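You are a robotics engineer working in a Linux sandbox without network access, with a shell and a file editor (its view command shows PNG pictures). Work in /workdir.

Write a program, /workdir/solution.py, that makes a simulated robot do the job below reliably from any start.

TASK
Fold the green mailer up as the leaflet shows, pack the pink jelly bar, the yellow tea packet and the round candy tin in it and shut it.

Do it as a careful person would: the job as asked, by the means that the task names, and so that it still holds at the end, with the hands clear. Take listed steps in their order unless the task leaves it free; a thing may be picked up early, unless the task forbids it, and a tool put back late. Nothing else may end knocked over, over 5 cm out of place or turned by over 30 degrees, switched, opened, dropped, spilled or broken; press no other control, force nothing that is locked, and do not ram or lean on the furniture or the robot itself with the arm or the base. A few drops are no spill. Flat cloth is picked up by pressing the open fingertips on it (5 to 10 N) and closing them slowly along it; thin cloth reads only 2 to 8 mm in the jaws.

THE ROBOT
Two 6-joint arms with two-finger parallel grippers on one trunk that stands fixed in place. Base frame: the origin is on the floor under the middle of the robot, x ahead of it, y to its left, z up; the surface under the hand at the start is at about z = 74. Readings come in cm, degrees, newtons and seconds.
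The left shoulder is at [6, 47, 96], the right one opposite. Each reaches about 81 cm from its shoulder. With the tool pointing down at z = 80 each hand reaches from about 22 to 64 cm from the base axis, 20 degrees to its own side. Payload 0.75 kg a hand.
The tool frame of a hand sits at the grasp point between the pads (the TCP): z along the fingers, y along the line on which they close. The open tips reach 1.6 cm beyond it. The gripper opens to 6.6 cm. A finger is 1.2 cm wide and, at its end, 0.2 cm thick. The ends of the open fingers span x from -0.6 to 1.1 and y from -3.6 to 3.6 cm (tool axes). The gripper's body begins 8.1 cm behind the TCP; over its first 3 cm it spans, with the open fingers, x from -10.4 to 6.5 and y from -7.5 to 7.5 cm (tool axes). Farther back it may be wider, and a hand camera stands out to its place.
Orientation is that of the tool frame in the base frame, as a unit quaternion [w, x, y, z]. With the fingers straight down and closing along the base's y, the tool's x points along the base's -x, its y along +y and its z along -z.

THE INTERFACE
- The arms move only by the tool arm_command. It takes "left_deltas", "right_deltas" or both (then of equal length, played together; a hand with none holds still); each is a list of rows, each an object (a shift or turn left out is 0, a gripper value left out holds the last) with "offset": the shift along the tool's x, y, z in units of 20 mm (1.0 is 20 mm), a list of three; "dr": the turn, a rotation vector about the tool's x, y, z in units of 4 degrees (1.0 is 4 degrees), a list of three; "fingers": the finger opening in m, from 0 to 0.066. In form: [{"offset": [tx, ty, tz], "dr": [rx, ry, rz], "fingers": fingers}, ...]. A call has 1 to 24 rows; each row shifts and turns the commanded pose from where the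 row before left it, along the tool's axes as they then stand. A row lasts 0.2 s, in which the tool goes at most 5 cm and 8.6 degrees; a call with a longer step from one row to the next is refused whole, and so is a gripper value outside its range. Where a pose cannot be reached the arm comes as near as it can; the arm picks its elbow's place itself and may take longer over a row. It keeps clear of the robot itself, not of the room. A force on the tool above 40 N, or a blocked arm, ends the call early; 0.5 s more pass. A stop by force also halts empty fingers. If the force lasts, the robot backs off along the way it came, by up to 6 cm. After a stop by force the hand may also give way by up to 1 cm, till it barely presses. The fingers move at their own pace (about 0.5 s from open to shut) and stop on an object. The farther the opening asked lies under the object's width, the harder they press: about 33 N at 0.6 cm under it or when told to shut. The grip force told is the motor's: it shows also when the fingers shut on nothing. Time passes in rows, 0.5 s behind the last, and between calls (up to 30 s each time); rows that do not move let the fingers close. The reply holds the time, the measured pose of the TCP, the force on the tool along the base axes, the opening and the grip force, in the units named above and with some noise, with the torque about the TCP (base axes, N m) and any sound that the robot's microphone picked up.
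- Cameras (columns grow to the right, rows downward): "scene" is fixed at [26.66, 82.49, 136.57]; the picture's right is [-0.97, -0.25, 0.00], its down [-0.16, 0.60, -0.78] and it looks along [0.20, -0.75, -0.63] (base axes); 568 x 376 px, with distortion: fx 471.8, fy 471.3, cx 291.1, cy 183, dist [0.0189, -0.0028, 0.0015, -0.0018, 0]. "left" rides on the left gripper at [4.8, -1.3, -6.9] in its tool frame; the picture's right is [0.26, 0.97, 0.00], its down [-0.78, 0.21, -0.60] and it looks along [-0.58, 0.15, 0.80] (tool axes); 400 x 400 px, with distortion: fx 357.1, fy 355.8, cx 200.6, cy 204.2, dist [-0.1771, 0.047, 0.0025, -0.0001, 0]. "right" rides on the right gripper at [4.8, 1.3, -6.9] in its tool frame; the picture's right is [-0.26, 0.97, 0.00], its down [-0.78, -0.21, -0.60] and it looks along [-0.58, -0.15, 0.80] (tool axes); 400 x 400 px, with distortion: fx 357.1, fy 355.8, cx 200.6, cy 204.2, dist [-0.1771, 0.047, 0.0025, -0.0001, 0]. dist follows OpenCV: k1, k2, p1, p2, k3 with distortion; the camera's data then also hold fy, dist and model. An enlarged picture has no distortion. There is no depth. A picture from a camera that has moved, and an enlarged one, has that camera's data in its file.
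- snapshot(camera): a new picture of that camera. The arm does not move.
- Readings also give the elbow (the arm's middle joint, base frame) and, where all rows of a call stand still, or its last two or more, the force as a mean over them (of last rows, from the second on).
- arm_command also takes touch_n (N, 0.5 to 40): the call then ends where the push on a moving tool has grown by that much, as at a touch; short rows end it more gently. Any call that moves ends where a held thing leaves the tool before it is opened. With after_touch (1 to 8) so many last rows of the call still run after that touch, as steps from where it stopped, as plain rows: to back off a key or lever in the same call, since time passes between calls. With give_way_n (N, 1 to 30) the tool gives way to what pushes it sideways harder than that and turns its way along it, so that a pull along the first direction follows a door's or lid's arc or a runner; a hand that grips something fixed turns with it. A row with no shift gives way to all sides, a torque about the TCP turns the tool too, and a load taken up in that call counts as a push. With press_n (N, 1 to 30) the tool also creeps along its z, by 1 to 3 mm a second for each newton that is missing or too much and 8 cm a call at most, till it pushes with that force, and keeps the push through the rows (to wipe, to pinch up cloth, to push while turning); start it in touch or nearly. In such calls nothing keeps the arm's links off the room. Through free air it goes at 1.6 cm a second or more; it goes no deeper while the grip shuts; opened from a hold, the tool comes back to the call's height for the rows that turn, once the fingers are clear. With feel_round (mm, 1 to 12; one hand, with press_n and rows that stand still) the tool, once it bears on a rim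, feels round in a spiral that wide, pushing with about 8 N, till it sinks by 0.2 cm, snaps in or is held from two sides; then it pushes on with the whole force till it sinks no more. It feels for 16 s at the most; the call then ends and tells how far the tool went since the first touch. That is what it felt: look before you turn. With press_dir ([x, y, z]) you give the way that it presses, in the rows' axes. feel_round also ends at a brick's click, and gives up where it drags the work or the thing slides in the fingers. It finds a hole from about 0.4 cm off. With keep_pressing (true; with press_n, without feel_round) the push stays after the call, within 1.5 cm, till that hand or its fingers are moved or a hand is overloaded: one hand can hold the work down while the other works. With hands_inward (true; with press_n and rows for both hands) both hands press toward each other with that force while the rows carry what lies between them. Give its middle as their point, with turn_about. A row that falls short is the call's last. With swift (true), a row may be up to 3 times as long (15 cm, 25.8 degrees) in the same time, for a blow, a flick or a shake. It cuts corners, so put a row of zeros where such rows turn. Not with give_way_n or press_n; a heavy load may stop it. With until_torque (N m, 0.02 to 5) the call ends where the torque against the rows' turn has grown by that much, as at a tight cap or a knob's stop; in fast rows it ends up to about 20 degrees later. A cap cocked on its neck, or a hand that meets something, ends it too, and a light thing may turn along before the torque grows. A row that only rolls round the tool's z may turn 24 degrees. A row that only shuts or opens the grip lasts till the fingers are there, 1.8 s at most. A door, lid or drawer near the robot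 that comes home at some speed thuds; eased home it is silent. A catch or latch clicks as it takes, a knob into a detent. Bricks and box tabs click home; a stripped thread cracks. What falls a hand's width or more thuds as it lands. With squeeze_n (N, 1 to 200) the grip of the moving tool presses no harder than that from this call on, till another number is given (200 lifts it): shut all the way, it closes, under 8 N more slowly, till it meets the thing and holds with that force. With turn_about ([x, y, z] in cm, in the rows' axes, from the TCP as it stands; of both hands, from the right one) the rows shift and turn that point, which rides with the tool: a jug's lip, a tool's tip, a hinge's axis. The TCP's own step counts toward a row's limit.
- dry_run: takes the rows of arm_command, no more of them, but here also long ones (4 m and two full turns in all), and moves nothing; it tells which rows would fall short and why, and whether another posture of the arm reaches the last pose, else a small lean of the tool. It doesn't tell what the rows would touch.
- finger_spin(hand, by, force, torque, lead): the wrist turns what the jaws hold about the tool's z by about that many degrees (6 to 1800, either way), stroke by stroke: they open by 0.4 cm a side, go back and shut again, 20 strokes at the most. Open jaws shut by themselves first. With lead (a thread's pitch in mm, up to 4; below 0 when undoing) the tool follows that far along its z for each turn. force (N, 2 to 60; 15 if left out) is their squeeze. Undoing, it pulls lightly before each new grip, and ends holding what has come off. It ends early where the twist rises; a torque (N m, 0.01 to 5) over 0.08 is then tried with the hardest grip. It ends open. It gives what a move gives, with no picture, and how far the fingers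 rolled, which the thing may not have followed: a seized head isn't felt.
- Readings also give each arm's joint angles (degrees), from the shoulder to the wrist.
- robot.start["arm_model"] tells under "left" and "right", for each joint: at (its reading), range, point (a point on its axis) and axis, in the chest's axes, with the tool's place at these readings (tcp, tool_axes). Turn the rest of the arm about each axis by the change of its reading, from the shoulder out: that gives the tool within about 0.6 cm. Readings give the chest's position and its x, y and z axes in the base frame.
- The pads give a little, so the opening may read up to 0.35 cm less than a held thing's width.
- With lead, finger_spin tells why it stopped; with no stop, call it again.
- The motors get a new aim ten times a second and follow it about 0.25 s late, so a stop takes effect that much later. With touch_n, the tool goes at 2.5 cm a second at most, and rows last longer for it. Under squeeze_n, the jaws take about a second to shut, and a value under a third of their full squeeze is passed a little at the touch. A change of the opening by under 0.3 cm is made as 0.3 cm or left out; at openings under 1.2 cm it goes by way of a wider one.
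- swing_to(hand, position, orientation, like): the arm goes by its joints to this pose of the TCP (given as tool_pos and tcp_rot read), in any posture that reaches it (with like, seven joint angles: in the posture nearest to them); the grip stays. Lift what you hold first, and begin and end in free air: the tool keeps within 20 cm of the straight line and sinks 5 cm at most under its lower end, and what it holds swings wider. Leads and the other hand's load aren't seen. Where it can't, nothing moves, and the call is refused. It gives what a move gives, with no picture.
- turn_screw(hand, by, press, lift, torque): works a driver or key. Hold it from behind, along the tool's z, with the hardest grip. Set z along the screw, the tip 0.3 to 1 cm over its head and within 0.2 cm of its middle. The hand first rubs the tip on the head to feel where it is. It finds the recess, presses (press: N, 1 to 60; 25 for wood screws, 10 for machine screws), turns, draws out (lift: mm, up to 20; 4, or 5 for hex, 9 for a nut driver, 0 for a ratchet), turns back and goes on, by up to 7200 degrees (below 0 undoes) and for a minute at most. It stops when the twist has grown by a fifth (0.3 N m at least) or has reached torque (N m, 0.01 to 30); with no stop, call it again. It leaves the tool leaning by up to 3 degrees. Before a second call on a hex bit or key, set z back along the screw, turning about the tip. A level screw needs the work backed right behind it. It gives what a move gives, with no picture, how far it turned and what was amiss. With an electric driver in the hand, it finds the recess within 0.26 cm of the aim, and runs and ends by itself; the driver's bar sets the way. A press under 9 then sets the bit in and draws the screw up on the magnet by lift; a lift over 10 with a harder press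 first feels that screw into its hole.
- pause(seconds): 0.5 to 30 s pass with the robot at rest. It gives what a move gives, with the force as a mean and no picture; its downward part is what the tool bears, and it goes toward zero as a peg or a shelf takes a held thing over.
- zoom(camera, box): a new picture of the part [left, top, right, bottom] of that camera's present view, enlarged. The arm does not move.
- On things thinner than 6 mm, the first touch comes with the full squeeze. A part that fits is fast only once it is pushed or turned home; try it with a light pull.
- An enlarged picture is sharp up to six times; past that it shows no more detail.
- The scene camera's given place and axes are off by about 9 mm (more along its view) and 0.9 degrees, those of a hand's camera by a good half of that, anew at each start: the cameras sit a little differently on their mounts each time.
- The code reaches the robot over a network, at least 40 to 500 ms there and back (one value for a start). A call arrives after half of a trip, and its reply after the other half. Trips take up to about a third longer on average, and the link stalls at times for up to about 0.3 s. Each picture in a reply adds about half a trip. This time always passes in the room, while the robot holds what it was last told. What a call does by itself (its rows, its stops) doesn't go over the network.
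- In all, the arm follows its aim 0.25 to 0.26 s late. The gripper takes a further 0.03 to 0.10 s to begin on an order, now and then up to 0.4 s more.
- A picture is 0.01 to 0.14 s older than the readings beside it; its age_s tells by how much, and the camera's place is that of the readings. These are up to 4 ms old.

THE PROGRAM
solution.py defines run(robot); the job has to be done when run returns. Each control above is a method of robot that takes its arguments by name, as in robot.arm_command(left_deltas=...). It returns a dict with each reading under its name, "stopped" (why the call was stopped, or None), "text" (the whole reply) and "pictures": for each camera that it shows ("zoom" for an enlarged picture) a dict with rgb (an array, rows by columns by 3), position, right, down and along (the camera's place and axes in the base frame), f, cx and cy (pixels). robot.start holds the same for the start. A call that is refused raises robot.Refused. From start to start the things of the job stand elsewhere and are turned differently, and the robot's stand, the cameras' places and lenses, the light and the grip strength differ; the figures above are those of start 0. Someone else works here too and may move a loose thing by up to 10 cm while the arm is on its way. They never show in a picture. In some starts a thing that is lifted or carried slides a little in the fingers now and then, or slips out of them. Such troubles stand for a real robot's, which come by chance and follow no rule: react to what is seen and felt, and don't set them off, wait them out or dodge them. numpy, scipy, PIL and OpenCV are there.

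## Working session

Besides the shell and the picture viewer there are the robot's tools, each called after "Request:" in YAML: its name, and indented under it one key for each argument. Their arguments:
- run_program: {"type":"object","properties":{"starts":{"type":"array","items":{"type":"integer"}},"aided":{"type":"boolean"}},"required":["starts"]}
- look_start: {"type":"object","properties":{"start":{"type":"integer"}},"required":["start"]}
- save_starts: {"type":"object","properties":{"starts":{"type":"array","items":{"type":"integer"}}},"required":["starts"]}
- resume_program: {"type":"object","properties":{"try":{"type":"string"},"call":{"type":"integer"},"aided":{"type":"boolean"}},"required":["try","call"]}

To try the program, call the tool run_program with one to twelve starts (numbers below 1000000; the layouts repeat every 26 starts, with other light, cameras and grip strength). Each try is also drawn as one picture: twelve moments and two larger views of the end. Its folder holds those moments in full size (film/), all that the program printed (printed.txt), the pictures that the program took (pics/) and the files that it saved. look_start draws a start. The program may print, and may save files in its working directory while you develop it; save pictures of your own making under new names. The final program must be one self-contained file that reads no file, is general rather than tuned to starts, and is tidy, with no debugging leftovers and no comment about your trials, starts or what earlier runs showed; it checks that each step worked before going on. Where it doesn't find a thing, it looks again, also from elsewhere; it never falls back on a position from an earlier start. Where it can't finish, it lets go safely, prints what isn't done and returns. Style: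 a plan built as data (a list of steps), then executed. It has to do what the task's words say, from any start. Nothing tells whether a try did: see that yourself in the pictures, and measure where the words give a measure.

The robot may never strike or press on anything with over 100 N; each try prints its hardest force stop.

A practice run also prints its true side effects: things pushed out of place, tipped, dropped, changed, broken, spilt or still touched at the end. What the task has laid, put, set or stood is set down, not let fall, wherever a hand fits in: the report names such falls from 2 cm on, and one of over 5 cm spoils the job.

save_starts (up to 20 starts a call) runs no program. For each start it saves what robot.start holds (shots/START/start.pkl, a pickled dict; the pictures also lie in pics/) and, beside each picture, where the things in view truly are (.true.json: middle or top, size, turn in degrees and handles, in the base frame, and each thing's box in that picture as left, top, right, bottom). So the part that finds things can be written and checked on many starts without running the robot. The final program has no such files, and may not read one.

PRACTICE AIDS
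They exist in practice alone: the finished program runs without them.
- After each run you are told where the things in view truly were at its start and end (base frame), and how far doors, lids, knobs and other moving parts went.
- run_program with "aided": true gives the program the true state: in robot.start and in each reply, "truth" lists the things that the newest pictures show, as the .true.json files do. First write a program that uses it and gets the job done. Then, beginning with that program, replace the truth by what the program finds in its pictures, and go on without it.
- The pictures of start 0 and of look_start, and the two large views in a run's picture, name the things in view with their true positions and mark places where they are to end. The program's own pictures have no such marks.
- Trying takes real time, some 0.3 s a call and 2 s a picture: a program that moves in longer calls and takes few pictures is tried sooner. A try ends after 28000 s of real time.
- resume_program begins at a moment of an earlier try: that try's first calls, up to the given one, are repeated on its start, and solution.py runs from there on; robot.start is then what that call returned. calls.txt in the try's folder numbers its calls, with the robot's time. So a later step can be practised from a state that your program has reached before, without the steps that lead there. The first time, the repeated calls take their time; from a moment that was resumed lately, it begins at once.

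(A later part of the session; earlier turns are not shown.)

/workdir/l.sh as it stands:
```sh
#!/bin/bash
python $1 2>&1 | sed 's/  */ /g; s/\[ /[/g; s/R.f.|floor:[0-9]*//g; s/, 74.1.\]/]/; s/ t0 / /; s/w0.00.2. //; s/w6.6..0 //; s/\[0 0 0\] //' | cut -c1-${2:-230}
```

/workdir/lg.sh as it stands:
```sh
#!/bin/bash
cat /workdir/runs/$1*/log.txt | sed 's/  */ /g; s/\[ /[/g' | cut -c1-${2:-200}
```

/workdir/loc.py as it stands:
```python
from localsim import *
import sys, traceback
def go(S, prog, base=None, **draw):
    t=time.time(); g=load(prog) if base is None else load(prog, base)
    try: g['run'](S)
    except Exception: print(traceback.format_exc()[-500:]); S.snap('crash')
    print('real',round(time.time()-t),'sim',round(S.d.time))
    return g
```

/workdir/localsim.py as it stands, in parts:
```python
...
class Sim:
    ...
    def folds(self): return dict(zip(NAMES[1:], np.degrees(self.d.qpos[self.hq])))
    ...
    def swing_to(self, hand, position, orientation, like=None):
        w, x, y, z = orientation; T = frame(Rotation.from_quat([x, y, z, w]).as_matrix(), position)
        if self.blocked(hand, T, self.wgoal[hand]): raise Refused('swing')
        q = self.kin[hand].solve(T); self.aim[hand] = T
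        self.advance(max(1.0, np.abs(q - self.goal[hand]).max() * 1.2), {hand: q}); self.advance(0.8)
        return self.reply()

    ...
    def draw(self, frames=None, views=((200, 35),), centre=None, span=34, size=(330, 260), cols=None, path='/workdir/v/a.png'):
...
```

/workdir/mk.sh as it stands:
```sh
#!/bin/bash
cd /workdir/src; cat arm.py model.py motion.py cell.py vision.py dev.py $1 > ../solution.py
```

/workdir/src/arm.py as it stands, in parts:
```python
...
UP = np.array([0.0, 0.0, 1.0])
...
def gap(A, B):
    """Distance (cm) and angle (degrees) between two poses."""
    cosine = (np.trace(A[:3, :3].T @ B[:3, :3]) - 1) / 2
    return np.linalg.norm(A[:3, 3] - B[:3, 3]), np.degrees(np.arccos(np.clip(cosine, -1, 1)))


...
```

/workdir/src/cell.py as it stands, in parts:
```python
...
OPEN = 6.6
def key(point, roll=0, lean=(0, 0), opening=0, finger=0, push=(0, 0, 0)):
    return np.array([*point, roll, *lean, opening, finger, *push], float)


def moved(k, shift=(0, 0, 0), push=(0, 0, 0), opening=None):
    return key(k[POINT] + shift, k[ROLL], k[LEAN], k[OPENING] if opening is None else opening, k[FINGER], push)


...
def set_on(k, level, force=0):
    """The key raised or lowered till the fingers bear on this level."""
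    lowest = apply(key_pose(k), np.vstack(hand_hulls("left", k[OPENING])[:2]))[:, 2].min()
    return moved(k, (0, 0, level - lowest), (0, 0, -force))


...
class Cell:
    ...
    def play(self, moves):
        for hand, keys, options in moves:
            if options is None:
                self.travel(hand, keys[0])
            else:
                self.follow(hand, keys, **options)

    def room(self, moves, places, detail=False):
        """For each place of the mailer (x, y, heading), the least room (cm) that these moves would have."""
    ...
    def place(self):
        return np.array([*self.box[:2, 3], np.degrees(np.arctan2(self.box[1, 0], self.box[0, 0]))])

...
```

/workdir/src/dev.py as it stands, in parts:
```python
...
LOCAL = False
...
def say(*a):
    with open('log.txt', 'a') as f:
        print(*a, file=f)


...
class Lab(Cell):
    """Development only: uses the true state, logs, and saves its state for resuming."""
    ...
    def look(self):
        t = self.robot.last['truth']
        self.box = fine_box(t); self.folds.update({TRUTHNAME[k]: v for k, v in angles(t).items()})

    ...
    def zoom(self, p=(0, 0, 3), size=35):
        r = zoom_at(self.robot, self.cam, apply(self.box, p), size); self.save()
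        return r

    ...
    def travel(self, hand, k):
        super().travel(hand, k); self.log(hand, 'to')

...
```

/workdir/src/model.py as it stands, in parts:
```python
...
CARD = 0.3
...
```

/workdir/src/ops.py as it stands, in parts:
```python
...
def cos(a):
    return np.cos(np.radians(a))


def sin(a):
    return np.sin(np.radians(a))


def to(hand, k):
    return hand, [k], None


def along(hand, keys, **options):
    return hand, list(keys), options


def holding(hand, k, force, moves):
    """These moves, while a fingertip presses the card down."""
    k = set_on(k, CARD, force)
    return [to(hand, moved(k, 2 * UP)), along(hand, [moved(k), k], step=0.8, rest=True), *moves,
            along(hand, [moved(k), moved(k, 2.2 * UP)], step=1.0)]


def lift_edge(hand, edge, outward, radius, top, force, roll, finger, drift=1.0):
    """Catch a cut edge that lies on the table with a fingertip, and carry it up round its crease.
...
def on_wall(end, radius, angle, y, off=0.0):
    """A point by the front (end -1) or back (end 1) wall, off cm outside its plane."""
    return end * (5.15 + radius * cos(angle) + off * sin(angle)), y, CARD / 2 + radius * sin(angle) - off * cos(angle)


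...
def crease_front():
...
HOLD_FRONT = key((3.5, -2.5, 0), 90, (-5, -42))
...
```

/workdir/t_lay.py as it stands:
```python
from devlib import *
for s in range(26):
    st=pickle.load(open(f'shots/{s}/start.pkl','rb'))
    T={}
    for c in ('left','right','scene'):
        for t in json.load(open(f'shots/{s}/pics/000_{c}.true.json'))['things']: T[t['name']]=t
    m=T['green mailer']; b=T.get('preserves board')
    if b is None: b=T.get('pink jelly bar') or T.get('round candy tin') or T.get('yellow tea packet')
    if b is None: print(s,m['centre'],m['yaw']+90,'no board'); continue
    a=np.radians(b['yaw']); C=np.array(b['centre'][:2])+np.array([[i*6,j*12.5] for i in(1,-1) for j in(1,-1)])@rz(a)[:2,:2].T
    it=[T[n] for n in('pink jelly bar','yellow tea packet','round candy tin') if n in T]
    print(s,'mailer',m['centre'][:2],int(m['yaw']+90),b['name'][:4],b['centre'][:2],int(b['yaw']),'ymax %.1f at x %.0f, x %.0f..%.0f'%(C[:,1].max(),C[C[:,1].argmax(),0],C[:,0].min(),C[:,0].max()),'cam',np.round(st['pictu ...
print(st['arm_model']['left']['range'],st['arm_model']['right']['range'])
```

Request:
resume_program:
  try: "023_start6"
  call: 30
  aided: true

```text
start 6: the program ran to its end; ended at 108 s after 15 calls; force stops 1, the hardest at 40 N; side effects: none; picture: runs/024_start6/film.png
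truly, at the start (base frame, cm): green mailer middle [32.1, 3.1, 74.1], turned -98.0 degrees; pink jelly bar middle [38.9, -23.8, 75.8], turned -78.0 degrees; green mailer inside top [32.5, 3.0, 74.3], turned -98.0 degrees; yellow tea packet middle [46.3, -22.3, 75.8], turned -78.0 degrees; round candy tin middle [30.6, -25.5, 75.8], turned -78.0 degrees; preserves board middle [38.3, -24.0, 74.4], turned -78.0 degrees; green mailer back wall middle [40.1, 2.0, 74.1], turned to -0.0 degrees (shut 90.0, open 0.0); green mailer left back ear middle [41.3, 12.1, 74.1], turned to 0.0 degrees (shut 90.0, open 0.0); green mailer front wall middle [24.2, 4.2, 74.1], turned to -0.0 degrees (shut 90.0, open 0.0); green mailer left outer wall middle [33.6, 14.2, 74.1], turned to -0.0 degrees (shut 90.0, open 0.0); green mailer right inner wall middle [29.7, -14.4, 74.1], turned to -0.0 degrees (shut 90.0, open 0.0); green mailer right back ear middle [38.5, -8.1, 74.1], turned to 0.0 degrees (shut 90.0, open 0.0); green mailer right outer wall middle [30.6, -8.1, 74.1], turned to -0.0 degrees (shut 90.0, open 0.0); green mailer lid middle [47.9, 0.9, 74.1], turned to -0.0 degrees (shut 90.0, open 0.0); green mailer left wall top middle [34.1, 17.4, 74.1], turned to -0.0 degrees (shut 90.0, open 0.0); green mailer left front ear middle [25.7, 14.3, 74.1], turned to -0.0 degrees (shut 90.0, open 0.0)
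truly, at the end (base frame, cm): green mailer middle [36.9, 15.8, 74.2], turned -121.0 degrees; pink jelly bar middle [38.9, -23.8, 75.8], turned -78.0 degrees; green mailer inside top [37.3, 15.6, 74.3], turned -121.0 degrees; yellow tea packet middle [46.3, -22.3, 75.8], turned -78.0 degrees; green mailer back wall middle [43.9, 11.7, 74.2], turned to 0.1 degrees (shut 90.0, open 0.0); green mailer right outer wall middle [31.2, 6.2, 74.2], turned to 0.2 degrees (shut 90.0, open 0.0); green mailer front wall middle [30.0, 19.9, 74.2], turned to -0.4 degrees (shut 90.0, open 0.0); green mailer right front ear middle [24.9, 11.1, 74.2], turned to 0.0 degrees (shut 90.0, open 0.0); green mailer left front ear middle [35.4, 28.7, 74.2], turned to 0.1 degrees (shut 90.0, open 0.0); green mailer left outer wall middle [42.7, 25.5, 74.2], turned to 0.1 degrees (shut 90.0, open 0.0); green mailer right inner wall middle [27.9, 0.7, 74.2], turned to -0.0 degrees (shut 90.0, open 0.0); green mailer lid middle [50.6, 7.7, 74.2], turned to 0.1 degrees (shut 90.0, open 0.0); green mailer left back ear middle [49.0, 20.6, 74.2], turned to 0.5 degrees (shut 90.0, open 0.0); green mailer right lid wing middle [45.9, -0.4, 74.2], turned to 0.3 degrees (shut 90.0, open 0.0); green mailer left wall top middle [44.3, 28.3, 74.2], turned to -0.1 degrees (shut 90.0, open 0.0); green mailer left inner wall middle [46.0, 31.0, 74.2], turned to -0.0 degrees (shut 90.0, open 0.0)
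truly, parts that move: green mailer back wall turns from 90 (shut) to 0 (open) degrees: -0 at the start, -0 to 0.1 on the way, 0.1 at the end; green mailer left back ear turns from 90 (shut) to 0 (open) degrees: 0 at the start, 0 to 0.5 on the way, 0.5 at the end; green mailer front wall turns from 90 (shut) to 0 (open) degrees: -0 at the start, -0.5 to 0.2 on the way, -0.4 at the end; green mailer left outer wall turns from 90 (shut) to 0 (open) degrees: -0 at the start, -0 to 0.4 on the way, 0.1 at the end; green mailer right inner wall turns from 90 (shut) to 0 (open) degrees: -0 at the start, -0 to -0 on the way, -0 at the end; green mailer right back ear turns from 90 (shut) to 0 (open) degrees: 0 at the start, 0 to 0 on the way, 0 at the end; green mailer right outer wall turns from 90 (shut) to 0 (open) degrees: -0 at the start, -0 to 0.6 on the way, 0.2 at the end; green mailer lid turns from 90 (shut) to 0 (open) degrees: -0 at the start, -0.2 to 0.1 on the way, 0.1 at the end
```

```bash
cd /workdir && ./lg.sh 024 400
```

```text
31 78.1 to l [-11.73 2.18 1.41] w6.59/0 [-5 2 -7] [34.9, 17.0, 74.1] -118.0 t0 
32 80.7 play STOP l [-10.72 2.29 -0.01] w6.59/0 [2 -3 5] [35.1, 16.8, 74.1] -118.0 t0 
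33 82.8 play l [-8. 2.14 2.85] w6.59/0 [0 -1 -8] [36.9, 15.8, 74.2] -121.0 t0 
34 84.9 play l [-5.83 2.13 5.23] w6.59/0 [-12 2 2] [36.9, 15.8, 74.2] -121.0 t0 
35 86.4 play l [-9.75 2.13 6.03] w6.59/0 [13 -3 -5] [36.9, 15.8, 74.2] -121.0 t0 
36 89.1 to l [-11.22 2.09 2.2 ] w6.59/0 [-10 2 2] [36.9, 15.8, 74.2] -121.0 t0 
37 91.4 play l [-8.16 1.88 0.99] w6.59/0 [-3 0 -6] [36.9, 15.8, 74.2] -121.0 t0 
38 93.5 play l [-7. 2.05 3.28] w6.59/0 [-1 0 -10] [36.9, 15.8, 74.2] -121.0 t0 
39 95.6 play l [-5.71 2.2 5.1 ] w6.59/0 [-12 2 2] [36.9, 15.8, 74.2] -121.0 t0 
40 97.3 play l [-9.88 2.11 6.14] w6.59/0 [13 -2 -4] [36.9, 15.8, 74.2] -121.0 t0 
41 100.0 to l [-11.26 2.07 1.95] w6.59/0 [-2 1 1] [36.9, 15.8, 74.2] -121.0 t0 
42 102.3 play l [-7.64 1.7 1.14] w6.59/0 [-1 -1 -7] [36.9, 15.8, 74.2] -121.0 t0 
43 104.4 play l [-6.48 1.83 3.37] w6.59/0 [-2 0 -10] [36.9, 15.8, 74.2] -121.0 t0 
44 106.5 play l [-5.66 2.27 4.96] w6.59/0 [-12 3 2] [36.9, 15.8, 74.2] -121.0 t0 
45 108.2 play l [-9.82 2.11 6.15] w6.59/0 [14 -1 -5] [36.9, 15.8, 74.2] -121.0 t0 
```

```bash
cd /workdir && grep -A22 -- '--- 32 ' runs/024_start6/text.txt | cut -c1-400; grep -h -i "force above\|stopped\|backed" runs/0*/text.txt | cut -c1-260 | sort | uniq -c | sort -rn | head -20
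```

```text
--- 32 arm_command {'left_deltas': 7} stopped in row 7 (left hand): the force on the tool passed its limit at 40 N (the readings are from after the stop); the commanded pose is now the measured one 
time: 80.7
left_tool_pos: [29.16, 22.35, 76.03]
left_tcp_rot: [0.059, 0.845, 0.53, 0.034]
left_force: [0.5, -3.5, 5.0]
left_wrist_torque: [0.15, 0.32, 0.06]
left_gripper_width: 6.59
left_gripper_force: 0.2
left_joint angles: [48.4, 21.1, 0.0, 129.1, -7.1, 22.7, -61.0]
left_elbow: [16.91, 34.81, 121.8]
right_tool_pos: [36.28, 12.15, 76.13]
right_tcp_rot: [0.32, -0.502, 0.794, 0.125]
right_force: [-1.9, -3.8, 3.1]
right_wrist_torque: [-0.37, 0.01, -0.08]
right_gripper_width: 0.0
right_gripper_force: 24.8
right_joint angles: [65.1, 56.9, 0.0, 65.3, -22.1, 19.6, 18.7]
right_elbow: [17.99, -21.3, 107.39]
left joints allow a turn about the tool's z of: [110.0, -230.0]
chest position: [-0.02, -0.02, 96.0]
chest axes: [[1.0, -0.0001, 0.0003], [0.0001, 1.0, 0.0002], [-0.0003, -0.0002, 1.0]]
stops so far: 1, the hardest at 40 N
stopped in row 7 (left hand): the force on the tool passed its limit at 40 N (the readings are from after the stop); the commanded pose is now the measured one
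      2 stopped in row 8 (left hand): the force on the tool passed its limit at 40 N (the readings are from after the stop); the commanded pose is now the measured one
      1 stopped in row 7 (left hand): the force on the tool passed its limit at 40 N (the readings are from after the stop); the commanded pose is now the measured one
      1 stopped in row 17 (right hand): the force on the tool passed its limit at 40 N (the readings are from after the stop); the commanded pose is now the measured one
      1 stopped in row 15 (left hand): the force on the tool passed its limit at 40 N (the readings are from after the stop) (hand on the other arm); the commanded pose is now the measured one
      1 stopped in row 1 (left hand): the force on the tool passed its limit at 40 N (the readings are from after the stop); the commanded pose is now the measured one
      1 --- 61 arm_command {'left_deltas': 19} stopped in row 15 (left hand): the force on the tool passed its limit at 40 N (the readings are from after the stop) (hand on the other arm); the commanded pose is now the measured one 
      1 --- 32 arm_command {'left_deltas': 7} stopped in row 7 (left hand): the force on the tool passed its limit at 40 N (the readings are from after the stop); the commanded pose is now the measured one 
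      1 --- 27 arm_command {'left_deltas': 9} stopped in row 8 (left hand): the force on the tool passed its limit at 40 N (the readings are from after the stop); the commanded pose is now the measured one 
      1 --- 24 arm_command {'left_deltas': 1, 'squeeze_n': 200} stopped in row 1 (left hand): the force on the tool passed its limit at 40 N (the readings are from after the stop); the commanded pose is now the measured one 
      1 --- 21 arm_command {'right_deltas': 18, 'left_deltas': 18} stopped in row 17 (right hand): the force on the tool passed its limit at 40 N (the readings are from after the stop); the commanded pose is now the measured one 
      1 --- 14 arm_command {'left_deltas': 8} stopped in row 8 (left hand): the force on the tool passed its limit at 40 N (the readings are from after the stop); the commanded pose is now the measured one 
```

```bash
cd /workdir
cat > src/x_10.py <<'E'
def side_key(radius, angle, y, lean=56):
    return key(np.maximum(on_wall(-1, radius, angle, y, 0.15), (-99, -99, 0.25)), 15, lean * np.array([-sin(15), cos(15)]), OPEN, 1)


def sweep_front():
    at = side_key
    return [to('left', moved(at(4.1, 0, 13.6), 1.2 * UP)),
            along('left', [at(4.1, 0, 13.4), at(4.1, 0, 8.8)], step=0.8),
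            along('left', [at(4.1, 15, 8.5), at(4.1, 30, 8), at(4.1, 50, 6.5), at(4.1, 70, 5.5), at(4.1, 90, 5)], step=1.2),
            *[along('left', [at(4.1, a, 5, 45) for a in angles_], step=1.2) for angles_ in ((100, 110), (120, 130), (140, 150), (157, 164), (168, 174))],
            along('left', [at(4.5, 130, 5, 45), at(5, 95, 5, 45), at(8, 75, 6, 45)], step=2)]


def run(robot):
    c = Lab(robot, 6, ('023_start6', 27))
    c.leaflet_x = 62
    c.look()
    M = holding('right', key((1.5, -3.5, 0), 90, (0, -42)), 16, [])
    F = lift_edge('left', (-7.5, 12.5), (0, 1), 4.5, 45, 5, 0, 1, 0.0)
    say(c.room(M + F + sweep_front(), c.place()[None], True))
    c.play(F[:1] + M[:2])
    c.look()
    if not LOCAL: c.play(lift_edge('left', (-7.5, 12.5), (0, 1), 4.5, 45, 5, 0, 1, 0.0))
    c.look()
    if c.folds['left front ear'] < 10: return
    c.play(sweep_front() + M[2:])
    c.zoom()
E
cat > t_l1.py <<'E'
from loc import *
S=Sim(6,pose=(35,17.4,-28),folds={'left front ear':45,'left wing':50}); go(S,'ops x_10')
S.draw(S.frames[4:][:12],views=((140,25),),centre=(-3,3,5),span=36,cols=4)
E
./l.sh t_l1.py
```

```text
{'card-body': array([3.53]), 'card-leaflet': array([2.71]), 'card-board': array([13.72]), 'edge': array([12.]), 'left-reach': array([15.84]), 'left-body': array([7.22]), 'left-leaflet': array([15.25]), 'left-board': array([34.97])
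3 8.1 to l [-7.55 13.4 1.5 ] [35.0, 17.4] -118.0 lfe=20 llw=22 
4 12.9 to r [1.5 -3.51 2.69] [35.0, 17.4] -118.0 lfe=20 llw=22 
5 15.6 play r [1.5 -3.59 0.69] [0 -1 18] [35.0, 17.41] -118.0 lfe=20 llw=22   
6 19.2 to l [-9.26 13.6 1.44] [35.01, 17.41] -118.0 lfe=20 llw=22   
7 21.6 play l [-9.26 8.85 0.21] [35.01, 17.41] -118.0 fw=1 lfe=25 llw=22 L.f0|lfront ear   
8 24.0 play l [-5.48 7.77 2.86] w6.71/6 [-8 21 3] [34.98, 17.14] -116.7 fw=82 lfe=75 llw=22 L.f0|lfront ear:29   
9 25.4 play l [-4.62 7.68 2.87] w6.73/7 [-11 21 4] [35.03, 16.98] -116.6 fw=96 lfe=76 llw=22 L.f0|lfront ear:28   lfront ear|louter:6 
10 26.7 play l [-3.47 7.42 2.41] [-9 13 4] [35.16, 16.81] -117.2 fw=59 lfe=103 llw=22 L.f0|lfront ear:30   lfront ear|louter:10 
11 27.9 play l [-1.49 5.24 2.27] [0 1 0] [35.15, 16.81] -117.2 fw=42 lfe=112 llw=22 L.f0|lfront ear:4   
12 29.1 play l [-1.14 5.14 1.41] [0 1 0] [35.15, 16.81] -117.2 fw=42 lfe=103 llw=22 L.f0|lfront ear   
13 30.3 play l [-1. 5.13 0.71] [0 1 0] [35.15, 16.81] -117.2 fw=43 lfe=96 llw=22 L.f0|lfront ear:1   
14 32.3 play l [-7.35 6. 7.84] [35.14, 16.82] -117.1 fw=28 lfe=66 llw=22 L.f0|lfront ear:2   
15 34.4 play r [1.5 -3.5 2.91] [35.14, 16.82] -117.1 fw=28 lfe=66 llw=22   
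real 8 sim 34
```

```bash
cd /workdir
cat > src/x_10.py <<'E'
def front_key(angle, out=0.0, y=3.0, push=0, down=0, drift=0.4):
    radial = np.array([-cos(angle), 0, sin(angle)])
    point = np.array([-5.15 + drift * min(angle / 30, 1), y, 0]) + (5.6 + out) * radial
    return key(point, -90, (-8, 0), OPEN, -1, -radial * push - UP * down)


def run(robot):
    c = Lab(robot, 6, ('023_start6', 27))
    c.leaflet_x = 62
    c.look()
    at = front_key
    H = set_on(key((3.0, -2.5, 0), 90, (-5, -42)), CARD, 17)
    c.travel('left', moved(at(0, 0.8, 0.3), 1.5 * UP))
    for F, L, D, top in ((6, 5, 3, 15), (9, 5, 3, 15), (12, 6, 3, 15), (9, 6, 6, 15), (6, 6, 1, 15), (9, 6, 3, 65)):
        c.look()
        c.play([to('right', moved(H, 2 * UP)), along('right', [moved(H), H, moved(H, push=(-L, 0, -17))], step=0.8, rest=True)])
        c.look()
        say('trial', F, L, D)
        c.play([to('left', moved(at(0, 0.8, 0.3), 1.5 * UP)),
                along('left', [at(0, 0.8, 0.3, 0, D), at(0, -0.1, 3, 0, D)], step=0.6),
                along('left', [at(0, -0.1, 3, F, D)] + [at(a, -0.1, 3, F) for a in range(0, 16, 5)])])
        if top > 15:
            c.play([along('left', [at(a, -0.1, 3, F) for a in range(20, 36, 5)]), along('left', [at(a, -0.1, 3, F) for a in range(40, top + 1, 5)])])
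        c.play([along('left', [at(top, 1.2, 3), at(25, 2.5, 3)]), along('right', [moved(H), moved(H, 2 * UP)])])
        if c.folds['front'] > 18: break
    else: return
    c.look()
    M = holding('right', HOLD_FRONT, 16, crease_front())
    c.play(M)
    c.zoom()
E
./mk.sh "ops.py x_10.py"
```

```text
(no output)
```

Request:
resume_program:
  try: "023_start6"
  call: 27
  aided: true

```text
start 6: the program ran to its end; ended at 163 s after 45 calls; force stops 1, the hardest at 40 N; side effects: none; picture: runs/025_start6/film.png
truly, at the start (base frame, cm): green mailer middle [32.1, 3.1, 74.1], turned -98.0 degrees; pink jelly bar middle [38.9, -23.8, 75.8], turned -78.0 degrees; green mailer inside top [32.5, 3.0, 74.3], turned -98.0 degrees; yellow tea packet middle [46.3, -22.3, 75.8], turned -78.0 degrees; round candy tin middle [30.6, -25.5, 75.8], turned -78.0 degrees; preserves board middle [38.3, -24.0, 74.4], turned -78.0 degrees; green mailer back wall middle [40.1, 2.0, 74.1], turned to -0.0 degrees (shut 90.0, open 0.0); green mailer left back ear middle [41.3, 12.1, 74.1], turned to 0.0 degrees (shut 90.0, open 0.0); green mailer front wall middle [24.2, 4.2, 74.1], turned to -0.0 degrees (shut 90.0, open 0.0); green mailer left outer wall middle [33.6, 14.2, 74.1], turned to -0.0 degrees (shut 90.0, open 0.0); green mailer right inner wall middle [29.7, -14.4, 74.1], turned to -0.0 degrees (shut 90.0, open 0.0); green mailer right back ear middle [38.5, -8.1, 74.1], turned to 0.0 degrees (shut 90.0, open 0.0); green mailer right outer wall middle [30.6, -8.1, 74.1], turned to -0.0 degrees (shut 90.0, open 0.0); green mailer lid middle [47.9, 0.9, 74.1], turned to -0.0 degrees (shut 90.0, open 0.0); green mailer left wall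 top middle [34.1, 17.4, 74.1], turned to -0.0 degrees (shut 90.0, open 0.0); green mailer left front ear middle [25.7, 14.3, 74.1], turned to -0.0 degrees (shut 90.0, open 0.0)
truly, at the end (base frame, cm): green mailer middle [39.2, 14.6, 74.1], turned -157.0 degrees; pink jelly bar middle [38.9, -23.8, 75.8], turned -78.0 degrees; green mailer inside top [39.3, 14.2, 74.3], turned -157.0 degrees; yellow tea packet middle [46.3, -22.3, 75.8], turned -78.0 degrees; green mailer front wall middle [36.0, 21.9, 74.2], turned to 0.7 degrees (shut 90.0, open 0.0); green mailer back wall middle [42.4, 7.2, 74.2], turned to 0.0 degrees (shut 90.0, open 0.0); green mailer left front ear middle [45.4, 25.9, 74.2], turned to 0.0 degrees (shut 90.0, open 0.0); green mailer right outer wall middle [28.8, 10.1, 74.2], turned to 0.0 degrees (shut 90.0, open 0.0); green mailer right front ear middle [26.6, 17.8, 74.2], turned to 0.0 degrees (shut 90.0, open 0.0); green mailer right wall top middle [25.9, 8.8, 74.2], turned to -0.0 degrees (shut 90.0, open 0.0); green mailer lid middle [45.5, 0.0, 74.2], turned to -0.0 degrees (shut 90.0, open 0.0); green mailer left back ear middle [51.7, 11.4, 74.2], turned to 0.4 degrees (shut 90.0, open 0.0); green mailer left outer wall middle [49.5, 19.1, 74.2], turned to 0.0 degrees (shut 90.0, open 0.0); green mailer right lid wing middle [37.0, -3.8, 74.2], turned to 0.2 degrees (shut 90.0, open 0.0); green mailer right inner wall middle [23.0, 7.6, 74.2], turned to 0.0 degrees (shut 90.0, open 0.0); green mailer left wall top middle [52.5, 20.4, 74.2], turned to -0.1 degrees (shut 90.0, open 0.0)
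truly, parts that move: green mailer back wall turns from 90 (shut) to 0 (open) degrees: -0 at the start, -0 to 0.3 on the way, 0 at the end; green mailer left back ear turns from 90 (shut) to 0 (open) degrees: 0 at the start, 0 to 0.5 on the way, 0.4 at the end; green mailer front wall turns from 90 (shut) to 0 (open) degrees: -0 at the start, -0 to 8.7 on the way, 0.7 at the end; green mailer left outer wall turns from 90 (shut) to 0 (open) degrees: -0 at the start, -0 to 0.9 on the way, 0 at the end; green mailer right inner wall turns from 90 (shut) to 0 (open) degrees: -0 at the start, -0 to -0 on the way, 0 at the end; green mailer right back ear turns from 90 (shut) to 0 (open) degrees: 0 at the start, 0 to 0 on the way, 0 at the end; green mailer right outer wall turns from 90 (shut) to 0 (open) degrees: -0 at the start, -0 to 0.7 on the way, 0 at the end; green mailer lid turns from 90 (shut) to 0 (open) degrees: -0 at the start, -0.2 to -0 on the way, -0 at the end
```

```bash
cd /workdir && ./lg.sh 025 400 | grep -v ' to '
```

```text
30 76.2 play r [2.92 -2.84 0.83] w0.00/25 [2 11 16] [34.9, 17.2, 74.1] -118.0 t0 
trial 6 5 3
32 80.6 play l [-11.01 2.61 -0. ] w6.59/1 [3 -8 -4] [34.9, 17.2, 74.1] -118.0 t0 
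33 82.5 play l [-10.39 3.25 0.81] w6.59/1 [-13 3 -14] [35.3, 17.0, 74.1] -121.0 t0 fw=8 
34 83.8 play l [-12.19 2.94 3.23] w6.59/0 [9 -3 -10] [35.3, 17.0, 74.1] -121.0 t0 
35 85.5 play r [3.25 -2.86 1.88] w0.00/24 [-1 17 -9] [35.3, 17.0, 74.2] -121.0 t0 
37 90.4 play r [3.1 -2.79 0.84] w0.00/24 [5 0 18] [35.2, 16.9, 74.1] -121.0 t0 
trial 9 5 3
39 94.9 play l [-11.05 2. 0. ] w6.59/0 [-15 -11 14] [35.2, 16.8, 74.1] -122.0 t0 
40 96.8 play l [-10.03 3.26 0.7 ] w6.59/1 [-16 4 -13] [36.0, 16.7, 74.1] -127.0 t0 fw=7 
41 98.5 play l [-12.18 2.98 3.37] w6.59/0 [11 -2 -9] [36.0, 16.7, 74.1] -127.0 t0 
42 100.3 play r [3.23 -2.82 1.88] w0.00/24 [-3 18 -11] [36.0, 16.7, 74.1] -127.0 t0 
44 105.3 play r [2.71 -2.78 0.88] w0.00/24 [4 3 13] [35.7, 16.8, 74.1] -127.0 t0 
trial 12 6 3
46 109.7 play l [-11.06 2.54 0.01] w6.59/1 [-17 -6 11] [35.7, 16.8, 74.1] -128.0 t0 
47 111.8 play l [-9.44 3.48 0.9 ] w6.59/1 [-16 5 -14] [36.8, 16.1, 74.1] -132.0 t0 fw=9 
48 113.3 play l [-12.22 2.94 3.35] w6.59/0 [12 0 -9] [36.8, 16.1, 74.1] -132.0 t0 
49 115.0 play r [3.24 -2.65 1.95] w0.00/25 [-6 18 -11] [36.7, 16.3, 74.1] -132.0 t0 
51 120.1 play r [2.62 -2.84 0.86] w0.00/24 [1 11 12] [36.5, 16.2, 74.1] -132.0 t0 
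trial 9 6 6
53 124.5 play STOP l [-11.47 1.12 0. ] w6.59/1 [7 3 5] [36.4, 16.3, 74.1] -132.0 t0 
54 126.6 play l [-7.94 2.98 2.23] w6.59/0 [-2 0 -10] [38.1, 15.0, 74.1] -141.0 t0 fw=1 
55 128.2 play l [-11.92 2.92 3.7 ] w6.59/0 [11 1 -9] [38.1, 15.0, 74.1] -141.0 t0 fw=1 
56 129.9 play r [4.26 -1.21 5.46] w0.00/24 [-6 16 -10] [38.1, 15.0, 74.1] -141.0 t0 fw=1 
58 135.1 play r [2.22 -2.89 0.91] w0.00/24 [-5 9 -1] [37.8, 15.4, 74.1] -142.0 t0 fw=1 
trial 6 6 1
60 139.8 play l [-10.3 2.82 0.32] w6.59/0 [-12 -4 3] [38.4, 15.0, 74.1] -145.0 t0 fw=1 
61 141.7 play l [-8.56 3.01 2.11] w6.59/0 [-2 0 -9] [38.7, 14.7, 74.1] -147.0 t0 
62 143.0 play l [-11.87 2.89 3.75] w6.59/0 [12 1 -9] [38.7, 14.7, 74.1] -147.0 t0 
63 144.7 play r [4.06 -0.98 5.51] w0.00/24 [-10 18 -9] [38.7, 14.7, 74.1] -147.0 t0 
65 149.9 play r [2.28 -2.82 0.89] w0.00/24 [0 2 -1] [37.9, 15.6, 74.1] -148.0 t0 
trial 9 6 3
67 154.3 play l [-10.48 2.81 0.14] w6.59/0 [-12 -6 4] [38.5, 15.3, 74.1] -152.0 t0 
68 156.2 play l [-8.16 3.27 2.28] w6.59/0 [-2 0 -10] [39.2, 14.6, 74.1] -157.0 t0 
69 157.8 play l [-7.61 3.11 3.75] w6.59/0 [-2 0 -10] [39.2, 14.6, 74.1] -157.0 t0 
70 159.7 play l [-6.58 2.87 4.95] w6.59/0 [-12 -4 1] [39.2, 14.6, 74.1] -157.0 t0 
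71 161.6 play l [-11.98 2.98 3.79] w6.59/0 [12 5 -6] [39.2, 14.6, 74.1] -157.0 t0 
72 163.3 play r [3.9 -0.86 5.4 ] w0.00/24 [-13 18 -9] [39.2, 14.6, 74.1] -157.0 t0 
```

```bash
cd /workdir && ./lg.sh 017 170 | head -50; ./lg.sh 019 150 | head -60; cat src/x_6.py; python t_lay.py 2>&1 | head -30
```

```text
11 24.6 to l [16.65 12.51 1.77] [16.66 5.93 2.03] w6.59/0 [-6 3 2] [32.9, 19.0, 74.1] -110.0 t0 
12 27.1 down l [16.45 12.6 0.14] [16.44 6.01 0.34] w6.59/0 [3 -2 20] [33.0, 19.0, 74.2] -110.0 t0 
13 28.9 squeeze l [16.46 12.04 0.11] [16.46 6.01 0.31] w6.03/9 [10 -9 24] [33.0, 19.0, 74.2] -110.0 t0 
14 31.3 tilt l [16.65 10.34 4. ] [16.72 6.44 0.61] w5.17/5 [-14 16 21] [33.0, 19.0, 74.2] -111.0 t0 llw=50 
15 33.6 off l [16.56 11.53 8.05] [16.54 5.96 4.6 ] w6.55/0 [4 -4 -4] [32.8, 18.7, 74.2] -112.0 t0 llw=22 
16 38.3 to l [-4.8 5.71 1.81] [-11.35 5.72 1.6 ] w6.55/0 [5 -4 -6] [32.8, 18.7, 74.2] -112.0 t0 
17 40.8 down l [-4.76 5.63 0.27] [-11.35 5.62 0.06] w6.59/1 [-1 3 13] [32.8, 18.7, 74.1] -112.0 t0 
18 42.5 squeeze l [-4.86 5.62 0.27] [-11.22 5.61 0.07] w6.36/8 [5 -1 19] [32.8, 18.8, 74.1] -111.0 t0 
19 45.0 tilt l [-4.53 5.54 0.42] [-7.9 5.51 4.17] w5.04/0 [-13 8 20] [33.1, 18.6, 74.2] -111.0 t0 fw=20 
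20 47.3 off l [-4.6 5.59 4.75] [-9.66 5.59 8.99] w6.59/0 [1 0 -4] [32.9, 18.6, 79.9] -112.0 t16 fw=20 
22 50.6 l [-5.66 5.62 7.78] [-12.19 5.59 6.89] w6.59/0 [0 0 -7] [33.0, 18.5, 74.1] -113.0 t0 
23 54.7 hold r [-2. -3.45 0.8 ] w0.00/26 [3 8 16] [32.8, 18.0, 74.1] -113.0 t0 
24 58.6 to l [-6.98 13.55 1.57] [-6.99 7.1 2.9 ] w6.59/0 [-4 1 4] [32.8, 18.0, 74.1] -113.0 t0 
25 60.7 push 12 3 l [-7.23 12.66 0.05] [-7.18 6.22 1.41] w6.59/1 [-3 8 6] [32.8, 18.0, 74.1] -113.0 t0 
26 62.2 arc l [-7.27 12.53 0.99] [-7.25 6.08 2.35] w6.59/1 [2 8 -10] [32.7, 18.0, 74.1] -113.0 t0 lfe=12 
27 63.3 off l [-7.47 13.96 0.92] [-7.46 7.52 2.3 ] w6.59/0 [8 -4 -7] [32.7, 18.0, 74.1] -113.0 t0 
28 65.1 to l [-7.51 13.55 1.12] [-7.53 7.1 2.49] w6.59/0 [2 -1 -8] [32.7, 18.0, 74.1] -113.0 t0 
29 67.2 push 12 6 l [-7.29 12.64 0.07] [-7.23 6.2 1.45] w6.59/0 [-5 14 4] [32.7, 18.0, 74.1] -113.0 t0 
30 68.7 arc l [-7.32 12.5 1.01] [-7.23 6.06 2.39] w6.59/1 [6 11 -10] [32.7, 18.0, 74.1] -113.0 t0 lfe=12 
31 69.8 off l [-7.4 13.98 0.95] [-7.41 7.53 2.31] w6.59/0 [9 -5 -7] [32.7, 17.9, 74.1] -113.0 t0 
32 71.5 to l [-7.47 13.55 1.18] [-7.5 7.1 2.53] w6.59/0 [1 -2 -7] [32.7, 17.9, 74.1] -113.0 t0 
33 73.8 push 12 10 l [-7.2 12.66 0.03] [-7.07 6.2 1.44] w6.61/1 [-3 20 8] [32.7, 17.9, 74.1] -113.0 t0 
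34 75.3 arc l [-7.44 12.45 0.88] [-7.27 6. 2.32] w6.61/0 [7 14 -10] [32.6, 17.9, 74.1] -112.0 t0 fw=1 lfe=10 
35 76.4 off l [-7.34 13.9 0.92] [-7.32 7.45 2.29] w6.59/0 [10 -5 -7] [32.6, 17.9, 74.1] -112.0 t0 fw=1 
36 78.5 to l [-7.07 13.6 1.48] [-7.04 7.88 4.76] w6.59/0 [0 1 2] [32.6, 17.9, 74.1] -112.0 t0 fw=1 
37 80.6 push 30 3 l [-7.26 12.58 0.15] [-7.27 6.87 3.45] w6.59/0 [11 2 -5] [32.6, 17.9, 74.1] -112.0 t0 fw=1 
38 82.1 arc l [-7.58 12.05 1.02] [-7.55 6.38 4.39] w6.59/0 [10 -2 -10] [32.6, 17.9, 74.1] -112.0 t0 
39 83.2 off l [-7.25 13.9 1.05] [-7.28 8.19 4.34] w6.59/0 [-8 1 0] [32.6, 17.9, 74.1] -112.0 t0 
40 84.8 to l [-7.39 13.57 1.22] [-7.38 7.85 4.49] w6.59/0 [8 -1 -8] [32.6, 17.9, 74.1] -112.0 t0 
41 86.9 push 30 6 l [-7.37 12.57 0.16] [-7.35 6.87 3.47] w6.59/1 [8 8 -2] [32.6, 17.9, 74.1] -112.0 t0 
42 88.4 arc l [-7.95 11.62 1.08] [-7.89 5.99 4.51] w6.59/0 [6 -1 -10] [32.5, 17.9, 74.1] -111.0 t0 
43 89.5 off l [-7.02 13.9 1.14] [-7. 8.19 4.44] w6.59/0 [-8 1 3] [32.5, 17.9, 74.1] -111.0 t0 
44 91.2 to l [-7.47 13.44 1.21] [-7.43 7.72 4.49] w6.59/0 [0 -1 -5] [32.5, 17.9, 74.1] -111.0 t0 
45 93.8 push 30 10 l [-7.35 12.52 0.12] [-7.29 6.83 3.49] w6.61/0 [6 18 6] [32.5, 17.9, 74.1] -111.0 t0 
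46 95.2 arc l [-7.57 12.23 1.32] [-7.45 6.61 4.76] w6.59/1 [13 12 -8] [32.4, 17.9, 74.1] -110.0 t0 lfe=15 
47 96.5 off l [-6.97 14.13 1.24] [-7. 8.42 4.53] w6.59/0 [-8 1 6] [32.4, 17.9, 74.1] -110.0 t0 
48 98.6 to l [-6.97 13.73 1.44] [-6.98 9.45 6.45] w6.59/0 [-3 -1 3] [32.4, 17.9, 74.1] -110.0 t0 
49 100.8 push 50 3 l [-7.19 12.53 0.26] [-7.25 8.26 5.28] w6.59/0 [6 0 -2] [32.4, 17.9, 74.1] -110.0 t0 
50 102.3 arc l [-7.46 11.97 1.21] [-7.41 7.78 6.3 ] w6.59/0 [8 0 -11] [32.4, 17.9, 74.1] -110.0 t0 
51 103.3 off l [-7.2 13.94 1.26] [-7.16 9.7 6.3 ] w6.59/0 [-8 -1 4] [32.4, 17.9, 74.1] -110.0 t0 
52 105.0 to l [-7.39 13.59 1.26] [-7.37 9.34 6.3 ] w6.59/0 [8 0 -7] [32.4, 17.9, 74.1] -110.0 t0 
53 107.2 push 50 6 l [-7.31 12.47 0.27] [-7.31 8.26 5.33] w6.59/0 [8 8 3] [32.4, 17.9, 74.1] -110.0 t0 
54 108.7 arc l [-7.26 12.3 1.36] [-7.24 8.16 6.49] w6.59/0 [13 9 -9] [32.4, 17.9, 74.1] -110.0 t0 lfe=13 
55 109.7 off l [-7.18 13.96 1.24] [-7.16 9.7 6.27] w6.59/0 [-8 0 5] [32.4, 17.9, 74.1] -110.0 t0 
56 111.5 to l [-7.42 13.5 1.18] [-7.43 9.28 6.24] w6.59/0 [2 0 -6] [32.4, 17.9, 74.1] -110.0 t0 
57 113.8 push 50 10 l [-7.27 12.42 0.23] [-7.25 8.23 5.32] w6.59/0 [10 14 3] [32.4, 17.9, 74.1] -110.0 t0 
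58 115.2 arc l [-8.01 11.01 1.51] [-7.94 7. 6.75] w6.59/0 [9 -1 -11] [32.3, 17.9, 74.1] -109.0 t0 
59 116.3 off l [-7.09 13.9 1.22] [-7.09 9.66 6.27] w6.59/0 [-8 -1 5] [32.3, 17.9, 74.1] -109.0 t0 
60 118.3 l [-7.53 13.97 5.02] [-7.47 9.75 10.08] w6.59/0 [5 0 -9] [32.3, 17.9, 74.1] -109.0 t0 
def run(robot):
    L = Lab(robot, 6); h = 'left'; A = L.A
    def P(d, tau, w, z): return at([-5.15 + d, 3.5, z], tool_axes(-90, (tau, 0)), np.array([0.25, w / 2 + 0.2, 1.6]))
    L.swing(h, P(0.75, -2, 6.6, 2))
    for sq, z in ((3, -0.9), (9, -1.4)):
        L.go({h: [P(0.75, -2, 6.6, z)]}, step=0.6)
        L.grip(h, 5, squeeze_n=sq)
        w = A[h].width
        for t in range(2, 57, 10):
            L.rows({h: [P(0.75 - (6.6 - w) / 2, t - 5, w, z), P(0.75 - (6.6 - w) / 2, t, w, z)]}, tag=t, rest=False)
            if A[h].width < 5.3: break
        else:
            break
        L.go({h: [P(0.75, t, 6.6, 1.5), P(0.75, -2, 6.6, 1.5)]}, {h: 6.6}, step=2)
        L.box()
        L.go({h: [P(0.75, -2, 6.6, 1.5)]}, step=2)
0 mailer [44.8, 21.1] 12 pres [44.7, -14.3] -87 ymax -7.7 at x 57, x 32..57 cam [ 27.  82. 137.] [] [-87, -87, -87]
1 mailer [32.7, 6.1] -9 pres [41.0, -24.5] -90 ymax -18.5 at x 54, x 28..54 cam [ 34.  55. 150.] [] [-90, -90, -90]
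2 mailer [36.0, 23.0] 5 pink [39.7, -14.1] -79 ymax -5.8 at x 51, x 26..53 cam [-46. -84. 191.] [] [-79, -79, -79]
3 mailer [37.0, 21.5] 11 pres [50.3, -9.2] 112 ymax 1.0 at x 60, x 36..64 cam [ 40.  83. 136.] [] [112, 112, 112]
4 mailer [38.6, 15.4] 12 pres [43.1, -19.2] -87 ymax -12.6 at x 55, x 30..56 cam [ 24.  69. 143.] [] [-87, -87, -87]
5 mailer [33.8, 18.4] 31 pres [33.8, -18.4] -167 ymax -4.9 at x 37, x 25..42 cam [ 27.  65. 151.] [] [-167, -167, -167]
6 mailer [32.1, 3.1] -8 pres [38.3, -24.0] -78 ymax -15.5 at x 49, x 25..52 cam [ 24.  69. 133.] [] [-78, -78, -78]
7 mailer [38.7, 10.1] 33 pres [44.1, -21.8] 93 ymax -15.2 at x 56, x 31..57 cam [ 31.  72. 132.] [] [93, 93, 93]
8 mailer [39.0, 9.5] 17 pres [43.8, -27.6] -73 ymax -18.2 at x 54, x 30..58 cam [-10. -61. 182.] [] [-73, -73, -73]
9 mailer [32.5, 19.3] 6 pres [39.7, -17.4] 88 ymax -11.0 at x 27, x 27..52 cam [  2. 105. 149.] [] [88, 88, 88]
10 mailer [30.9, 19.2] -10 pres [36.5, -17.4] -93 ymax -10.8 at x 24, x 24..49 cam [-11. -36. 147.] [] [-93, -93, -93]
11 mailer [36.6, 8.9] 6 pres [42.0, -28.3] -12 ymax -14.8 at x 39, x 34..50 cam [ -9. -58. 188.] [] [-12, -12, -12]
12 mailer [32.1, 24.5] -4 pres [37.5, -12.6] -115 ymax -1.9 at x 29, x 24..51 cam [  4.  80. 131.] [] [-115, -115, -115]
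13 mailer [33.6, 23.8] -39 pres [36.9, -11.6] -63 ymax -0.6 at x 45, x 23..51 cam [ 13.  84. 133.] [] [-63, -63, -63]
14 mailer [36.7, 11.2] 9 pink [44.5, -26.6] 71 ymax -16.9 at x 35, x 31..58 cam [ 15.  58. 147.] [] [71, 71, 71]
15 mailer [30.5, 4.7] -10 pres [36.0, -24.5] -90 ymax -18.5 at x 48, x 24..48 cam [ 18.  62. 136.] [] [-90, -90, -90]
16 mailer [27.4, 8.4] 30 pink [36.2, -24.4] -82 ymax -16.7 at x 48, x 23..49 cam [ 15.  69. 134.] [] [-82, -82, -82]
17 mailer [32.2, 21.2] 27 pres [39.4, -9.2] -85 ymax -2.1 at x 51, x 26..52 cam [ 16.  79. 137.] [] [-85, -85, -85]
18 mailer [36.3, 14.2] -10 pink [40.5, -18.9] -83 ymax -11.4 at x 52, x 27..54 cam [-24. 109. 196.] [] [-83, -83, -83]
19 mailer [34.7, 3.8] 23 pres [35.3, -31.9] -109 ymax -22.2 at x 25, x 22..49 cam [ -9. -79. 176.] [] [-109, -109, -109]
20 mailer [28.5, 10.2] 1 pres [37.7, -22.1] -75 ymax -13.1 at x 48, x 24..51 cam [ 11.  68. 135.] [] [-75, -75, -75]
21 mailer [38.9, 12.0] 23 pres [41.0, -23.2] -107 ymax -13.8 at x 31, x 27..55 cam [ 32.  65. 146.] [] [-107, -107, -107]
22 mailer [29.1, 9.3] -32 pres [36.0, -19.5] -90 ymax -13.5 at x 48, x 24..48 cam [ -1. -39. 156.] [] [-90, -90, -90]
23 mailer [33.1, 18.1] -17 pres [36.1, -12.8] -66 ymax -2.2 at x 45, x 22..50 cam [  8.  96. 168.] [] [-66, -66, -66]
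24 mailer [43.2, 17.4] 10 pres [46.0, -9.5] -90 ymax -3.5 at x 58, x 34..58 cam [-15. -41. 180.] [] [-90, -90, -90]
25 mailer [42.3, 19.7] -5 pres [51.5, -11.6] -74 ymax -2.4 at x 62, x 38..65 cam [ 20.  59. 155.] [] [-74, -74, -74]
[[-175.0, 175.0], [-104.0, 70.0], [0.0, 0.0], [2.0, 178.0], [-175.0, 175.0], [-105.0, 126.0], [-175.0, 175.0]] [[-175.0, 175.0], [-104.0, 70.0], [0.0, 0.0], [2.0, 178.0], [-175.0, 175.0], [-105.0, 126.0], [-175.0, 175.0]]
```

```bash
cd /workdir
sed -i 's/-10\.75/-10.95/g' src/model.py
cat > src/x_10.py <<'E'
def lever(hand, anchor, outward, reach, roll, finger, top=50, force=16, squeeze=9):
    """One fingertip presses the card behind a crease, the other takes the cut edge, and the hand tilts."""
    outward = np.array([*outward, 0.0])

    def at(tilt, opening, push=force):
        return set_on(key((*anchor, 0), roll, -tilt * outward[:2], opening, finger), CARD * (tilt > 0), push)

    return [to(hand, moved(at(-2.6, OPEN), 1.8 * UP)),
            along(hand, [at(-2.6, OPEN, 0), at(-2.6, OPEN)], step=0.6),
            along(hand, [at(-2.6, reach + 0.3)] + [at(-2.6, reach)] * 8, grip=0, squeeze_n=squeeze),
            along(hand, [at(tilt, reach) for tilt in range(2, 21, 3)], grip=0),
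            along(hand, [at(tilt, reach - 0.1) for tilt in range(25, top + 1, 5)], grip=0),
            along(hand, [at(top, OPEN, 5), at(top, OPEN, 0), moved(at(top, OPEN), 2 * UP - outward)], grip=OPEN, squeeze_n=200)]


def run(robot):
    c = Lab(robot, 6, ('023_start6', 27))
    c.leaflet_x = 62
    c.look()
    c.play(lever('left', (-4.6, 0), (-1, 0), 5.8, -90, 1))
    c.look()
    if c.folds['front'] < 15: return
    M = holding('right', HOLD_FRONT, 16, crease_front())
    c.play(M[2:3] + M)
    c.zoom()
E
./mk.sh "ops.py x_10.py"
```

```text
(no output)
```

Request:
resume_program:
  try: "023_start6"
  call: 27
  aided: true

```text
start 6: the program ran to its end; ended at 79 s after 6 calls; force stops 1, the hardest at 44 N; side effects: gift is still touched; gift back is still touched; picture: runs/026_start6/film.png
truly, at the start (base frame, cm): green mailer middle [32.1, 3.1, 74.1], turned -98.0 degrees; pink jelly bar middle [38.9, -23.8, 75.8], turned -78.0 degrees; green mailer inside top [32.5, 3.0, 74.3], turned -98.0 degrees; yellow tea packet middle [46.3, -22.3, 75.8], turned -78.0 degrees; round candy tin middle [30.6, -25.5, 75.8], turned -78.0 degrees; preserves board middle [38.3, -24.0, 74.4], turned -78.0 degrees; green mailer back wall middle [40.1, 2.0, 74.1], turned to -0.0 degrees (shut 90.0, open 0.0); green mailer left back ear middle [41.3, 12.1, 74.1], turned to 0.0 degrees (shut 90.0, open 0.0); green mailer front wall middle [24.2, 4.2, 74.1], turned to -0.0 degrees (shut 90.0, open 0.0); green mailer left outer wall middle [33.6, 14.2, 74.1], turned to -0.0 degrees (shut 90.0, open 0.0); green mailer right inner wall middle [29.7, -14.4, 74.1], turned to -0.0 degrees (shut 90.0, open 0.0); green mailer right back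 ear middle [38.5, -8.1, 74.1], turned to 0.0 degrees (shut 90.0, open 0.0); green mailer right outer wall middle [30.6, -8.1, 74.1], turned to -0.0 degrees (shut 90.0, open 0.0); green mailer lid middle [47.9, 0.9, 74.1], turned to -0.0 degrees (shut 90.0, open 0.0); green mailer left wall top middle [34.1, 17.4, 74.1], turned to -0.0 degrees (shut 90.0, open 0.0); green mailer left front ear middle [25.7, 14.3, 74.1], turned to -0.0 degrees (shut 90.0, open 0.0)
truly, at the end (base frame, cm): green mailer middle [34.7, 17.5, 75.5], turned -118.0 degrees; pink jelly bar middle [38.9, -23.8, 75.8], turned -78.0 degrees; green mailer inside top [35.1, 17.4, 75.7], turned -118.0 degrees; yellow tea packet middle [46.3, -22.3, 75.8], turned -78.0 degrees; round candy tin middle [30.6, -25.5, 75.8], turned -78.0 degrees; green mailer front wall middle [27.6, 21.3, 75.5], turned to 7.2 degrees (shut 90.0, open 0.0); green mailer right front ear middle [23.0, 12.2, 75.5], turned to 0.1 degrees (shut 90.0, open 0.0); green mailer left front ear middle [32.5, 30.3, 75.4], turned to 0.0 degrees (shut 90.0, open 0.0); green mailer right outer wall middle [29.5, 7.6, 75.6], turned to 0.4 degrees (shut 90.0, open 0.0); green mailer back wall middle [41.8, 13.8, 75.9], turned to -0.6 degrees (shut 90.0, open 0.0); green mailer left outer wall middle [40.0, 27.5, 75.5], turned to 0.6 degrees (shut 90.0, open 0.0); green mailer right wall top middle [27.9, 4.7, 75.7], turned to -0.3 degrees (shut 90.0, open 0.0); green mailer left wall top middle [41.5, 30.3, 75.5], turned to 0.0 degrees (shut 90.0, open 0.0); green mailer right back ear middle [36.9, 4.8, 76.0], turned to 0.6 degrees (shut 90.0, open 0.0); green mailer left back ear middle [46.5, 22.9, 75.9], turned to 0.5 degrees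 (shut 90.0, open 0.0); green mailer right inner wall middle [26.5, 2.0, 75.7], turned to -0.2 degrees (shut 90.0, open 0.0)
truly, parts that move: green mailer back wall turns from 90 (shut) to 0 (open) degrees: -0 at the start, -0.6 to -0 on the way, -0.6 at the end; green mailer left back ear turns from 90 (shut) to 0 (open) degrees: 0 at the start, 0 to 0.5 on the way, 0.5 at the end; green mailer front wall turns from 90 (shut) to 0 (open) degrees: -0 at the start, -0 to 25.1 on the way, 7.2 at the end; green mailer left outer wall turns from 90 (shut) to 0 (open) degrees: -0 at the start, -0 to 0.6 on the way, 0.6 at the end; green mailer right inner wall turns from 90 (shut) to 0 (open) degrees: -0 at the start, -0.2 to -0 on the way, -0.2 at the end; green mailer right back ear turns from 90 (shut) to 0 (open) degrees: 0 at the start, 0 to 0.6 on the way, 0.6 at the end; green mailer right outer wall turns from 90 (shut) to 0 (open) degrees: -0 at the start, -0 to 0.4 on the way, 0.4 at the end; green mailer lid turns from 90 (shut) to 0 (open) degrees: -0 at the start, -0 to -0 on the way, -0 at the end
```

```bash
cd /workdir && ./lg.sh 026 400
```

```text
28 68.5 to l [-4.7 0.01 1.9 ] w6.59/0 [2 -1 -7] [35.0, 17.4, 74.2] -118.0 t0 
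29 70.7 play l [-4.77 0.06 0.29] w6.59/0 [8 -4 14] [35.0, 17.4, 74.1] -118.0 t0 
30 73.2 play l [-5.02 0.09 0.26] w5.38/9 [-8 2 20] [34.8, 17.5, 74.1] -118.0 t0 
31 75.8 play l [-5.01 0.09 0.33] w5.25/10 [-19 4 22] [34.8, 17.5, 74.1] -118.0 t0 fw=25 
32 78.0 play l [-5.27 0.14 0.42] w1.68/0 [-11 2 9] [34.7, 17.7, 74.2] -118.0 t0 fw=7 
33 78.9 play STOP l [-4.76 0.05 1.13] w4.18/0 [1 0 1] [35.1, 17.4, 75.0] -118.0 t1 fw=7 
```

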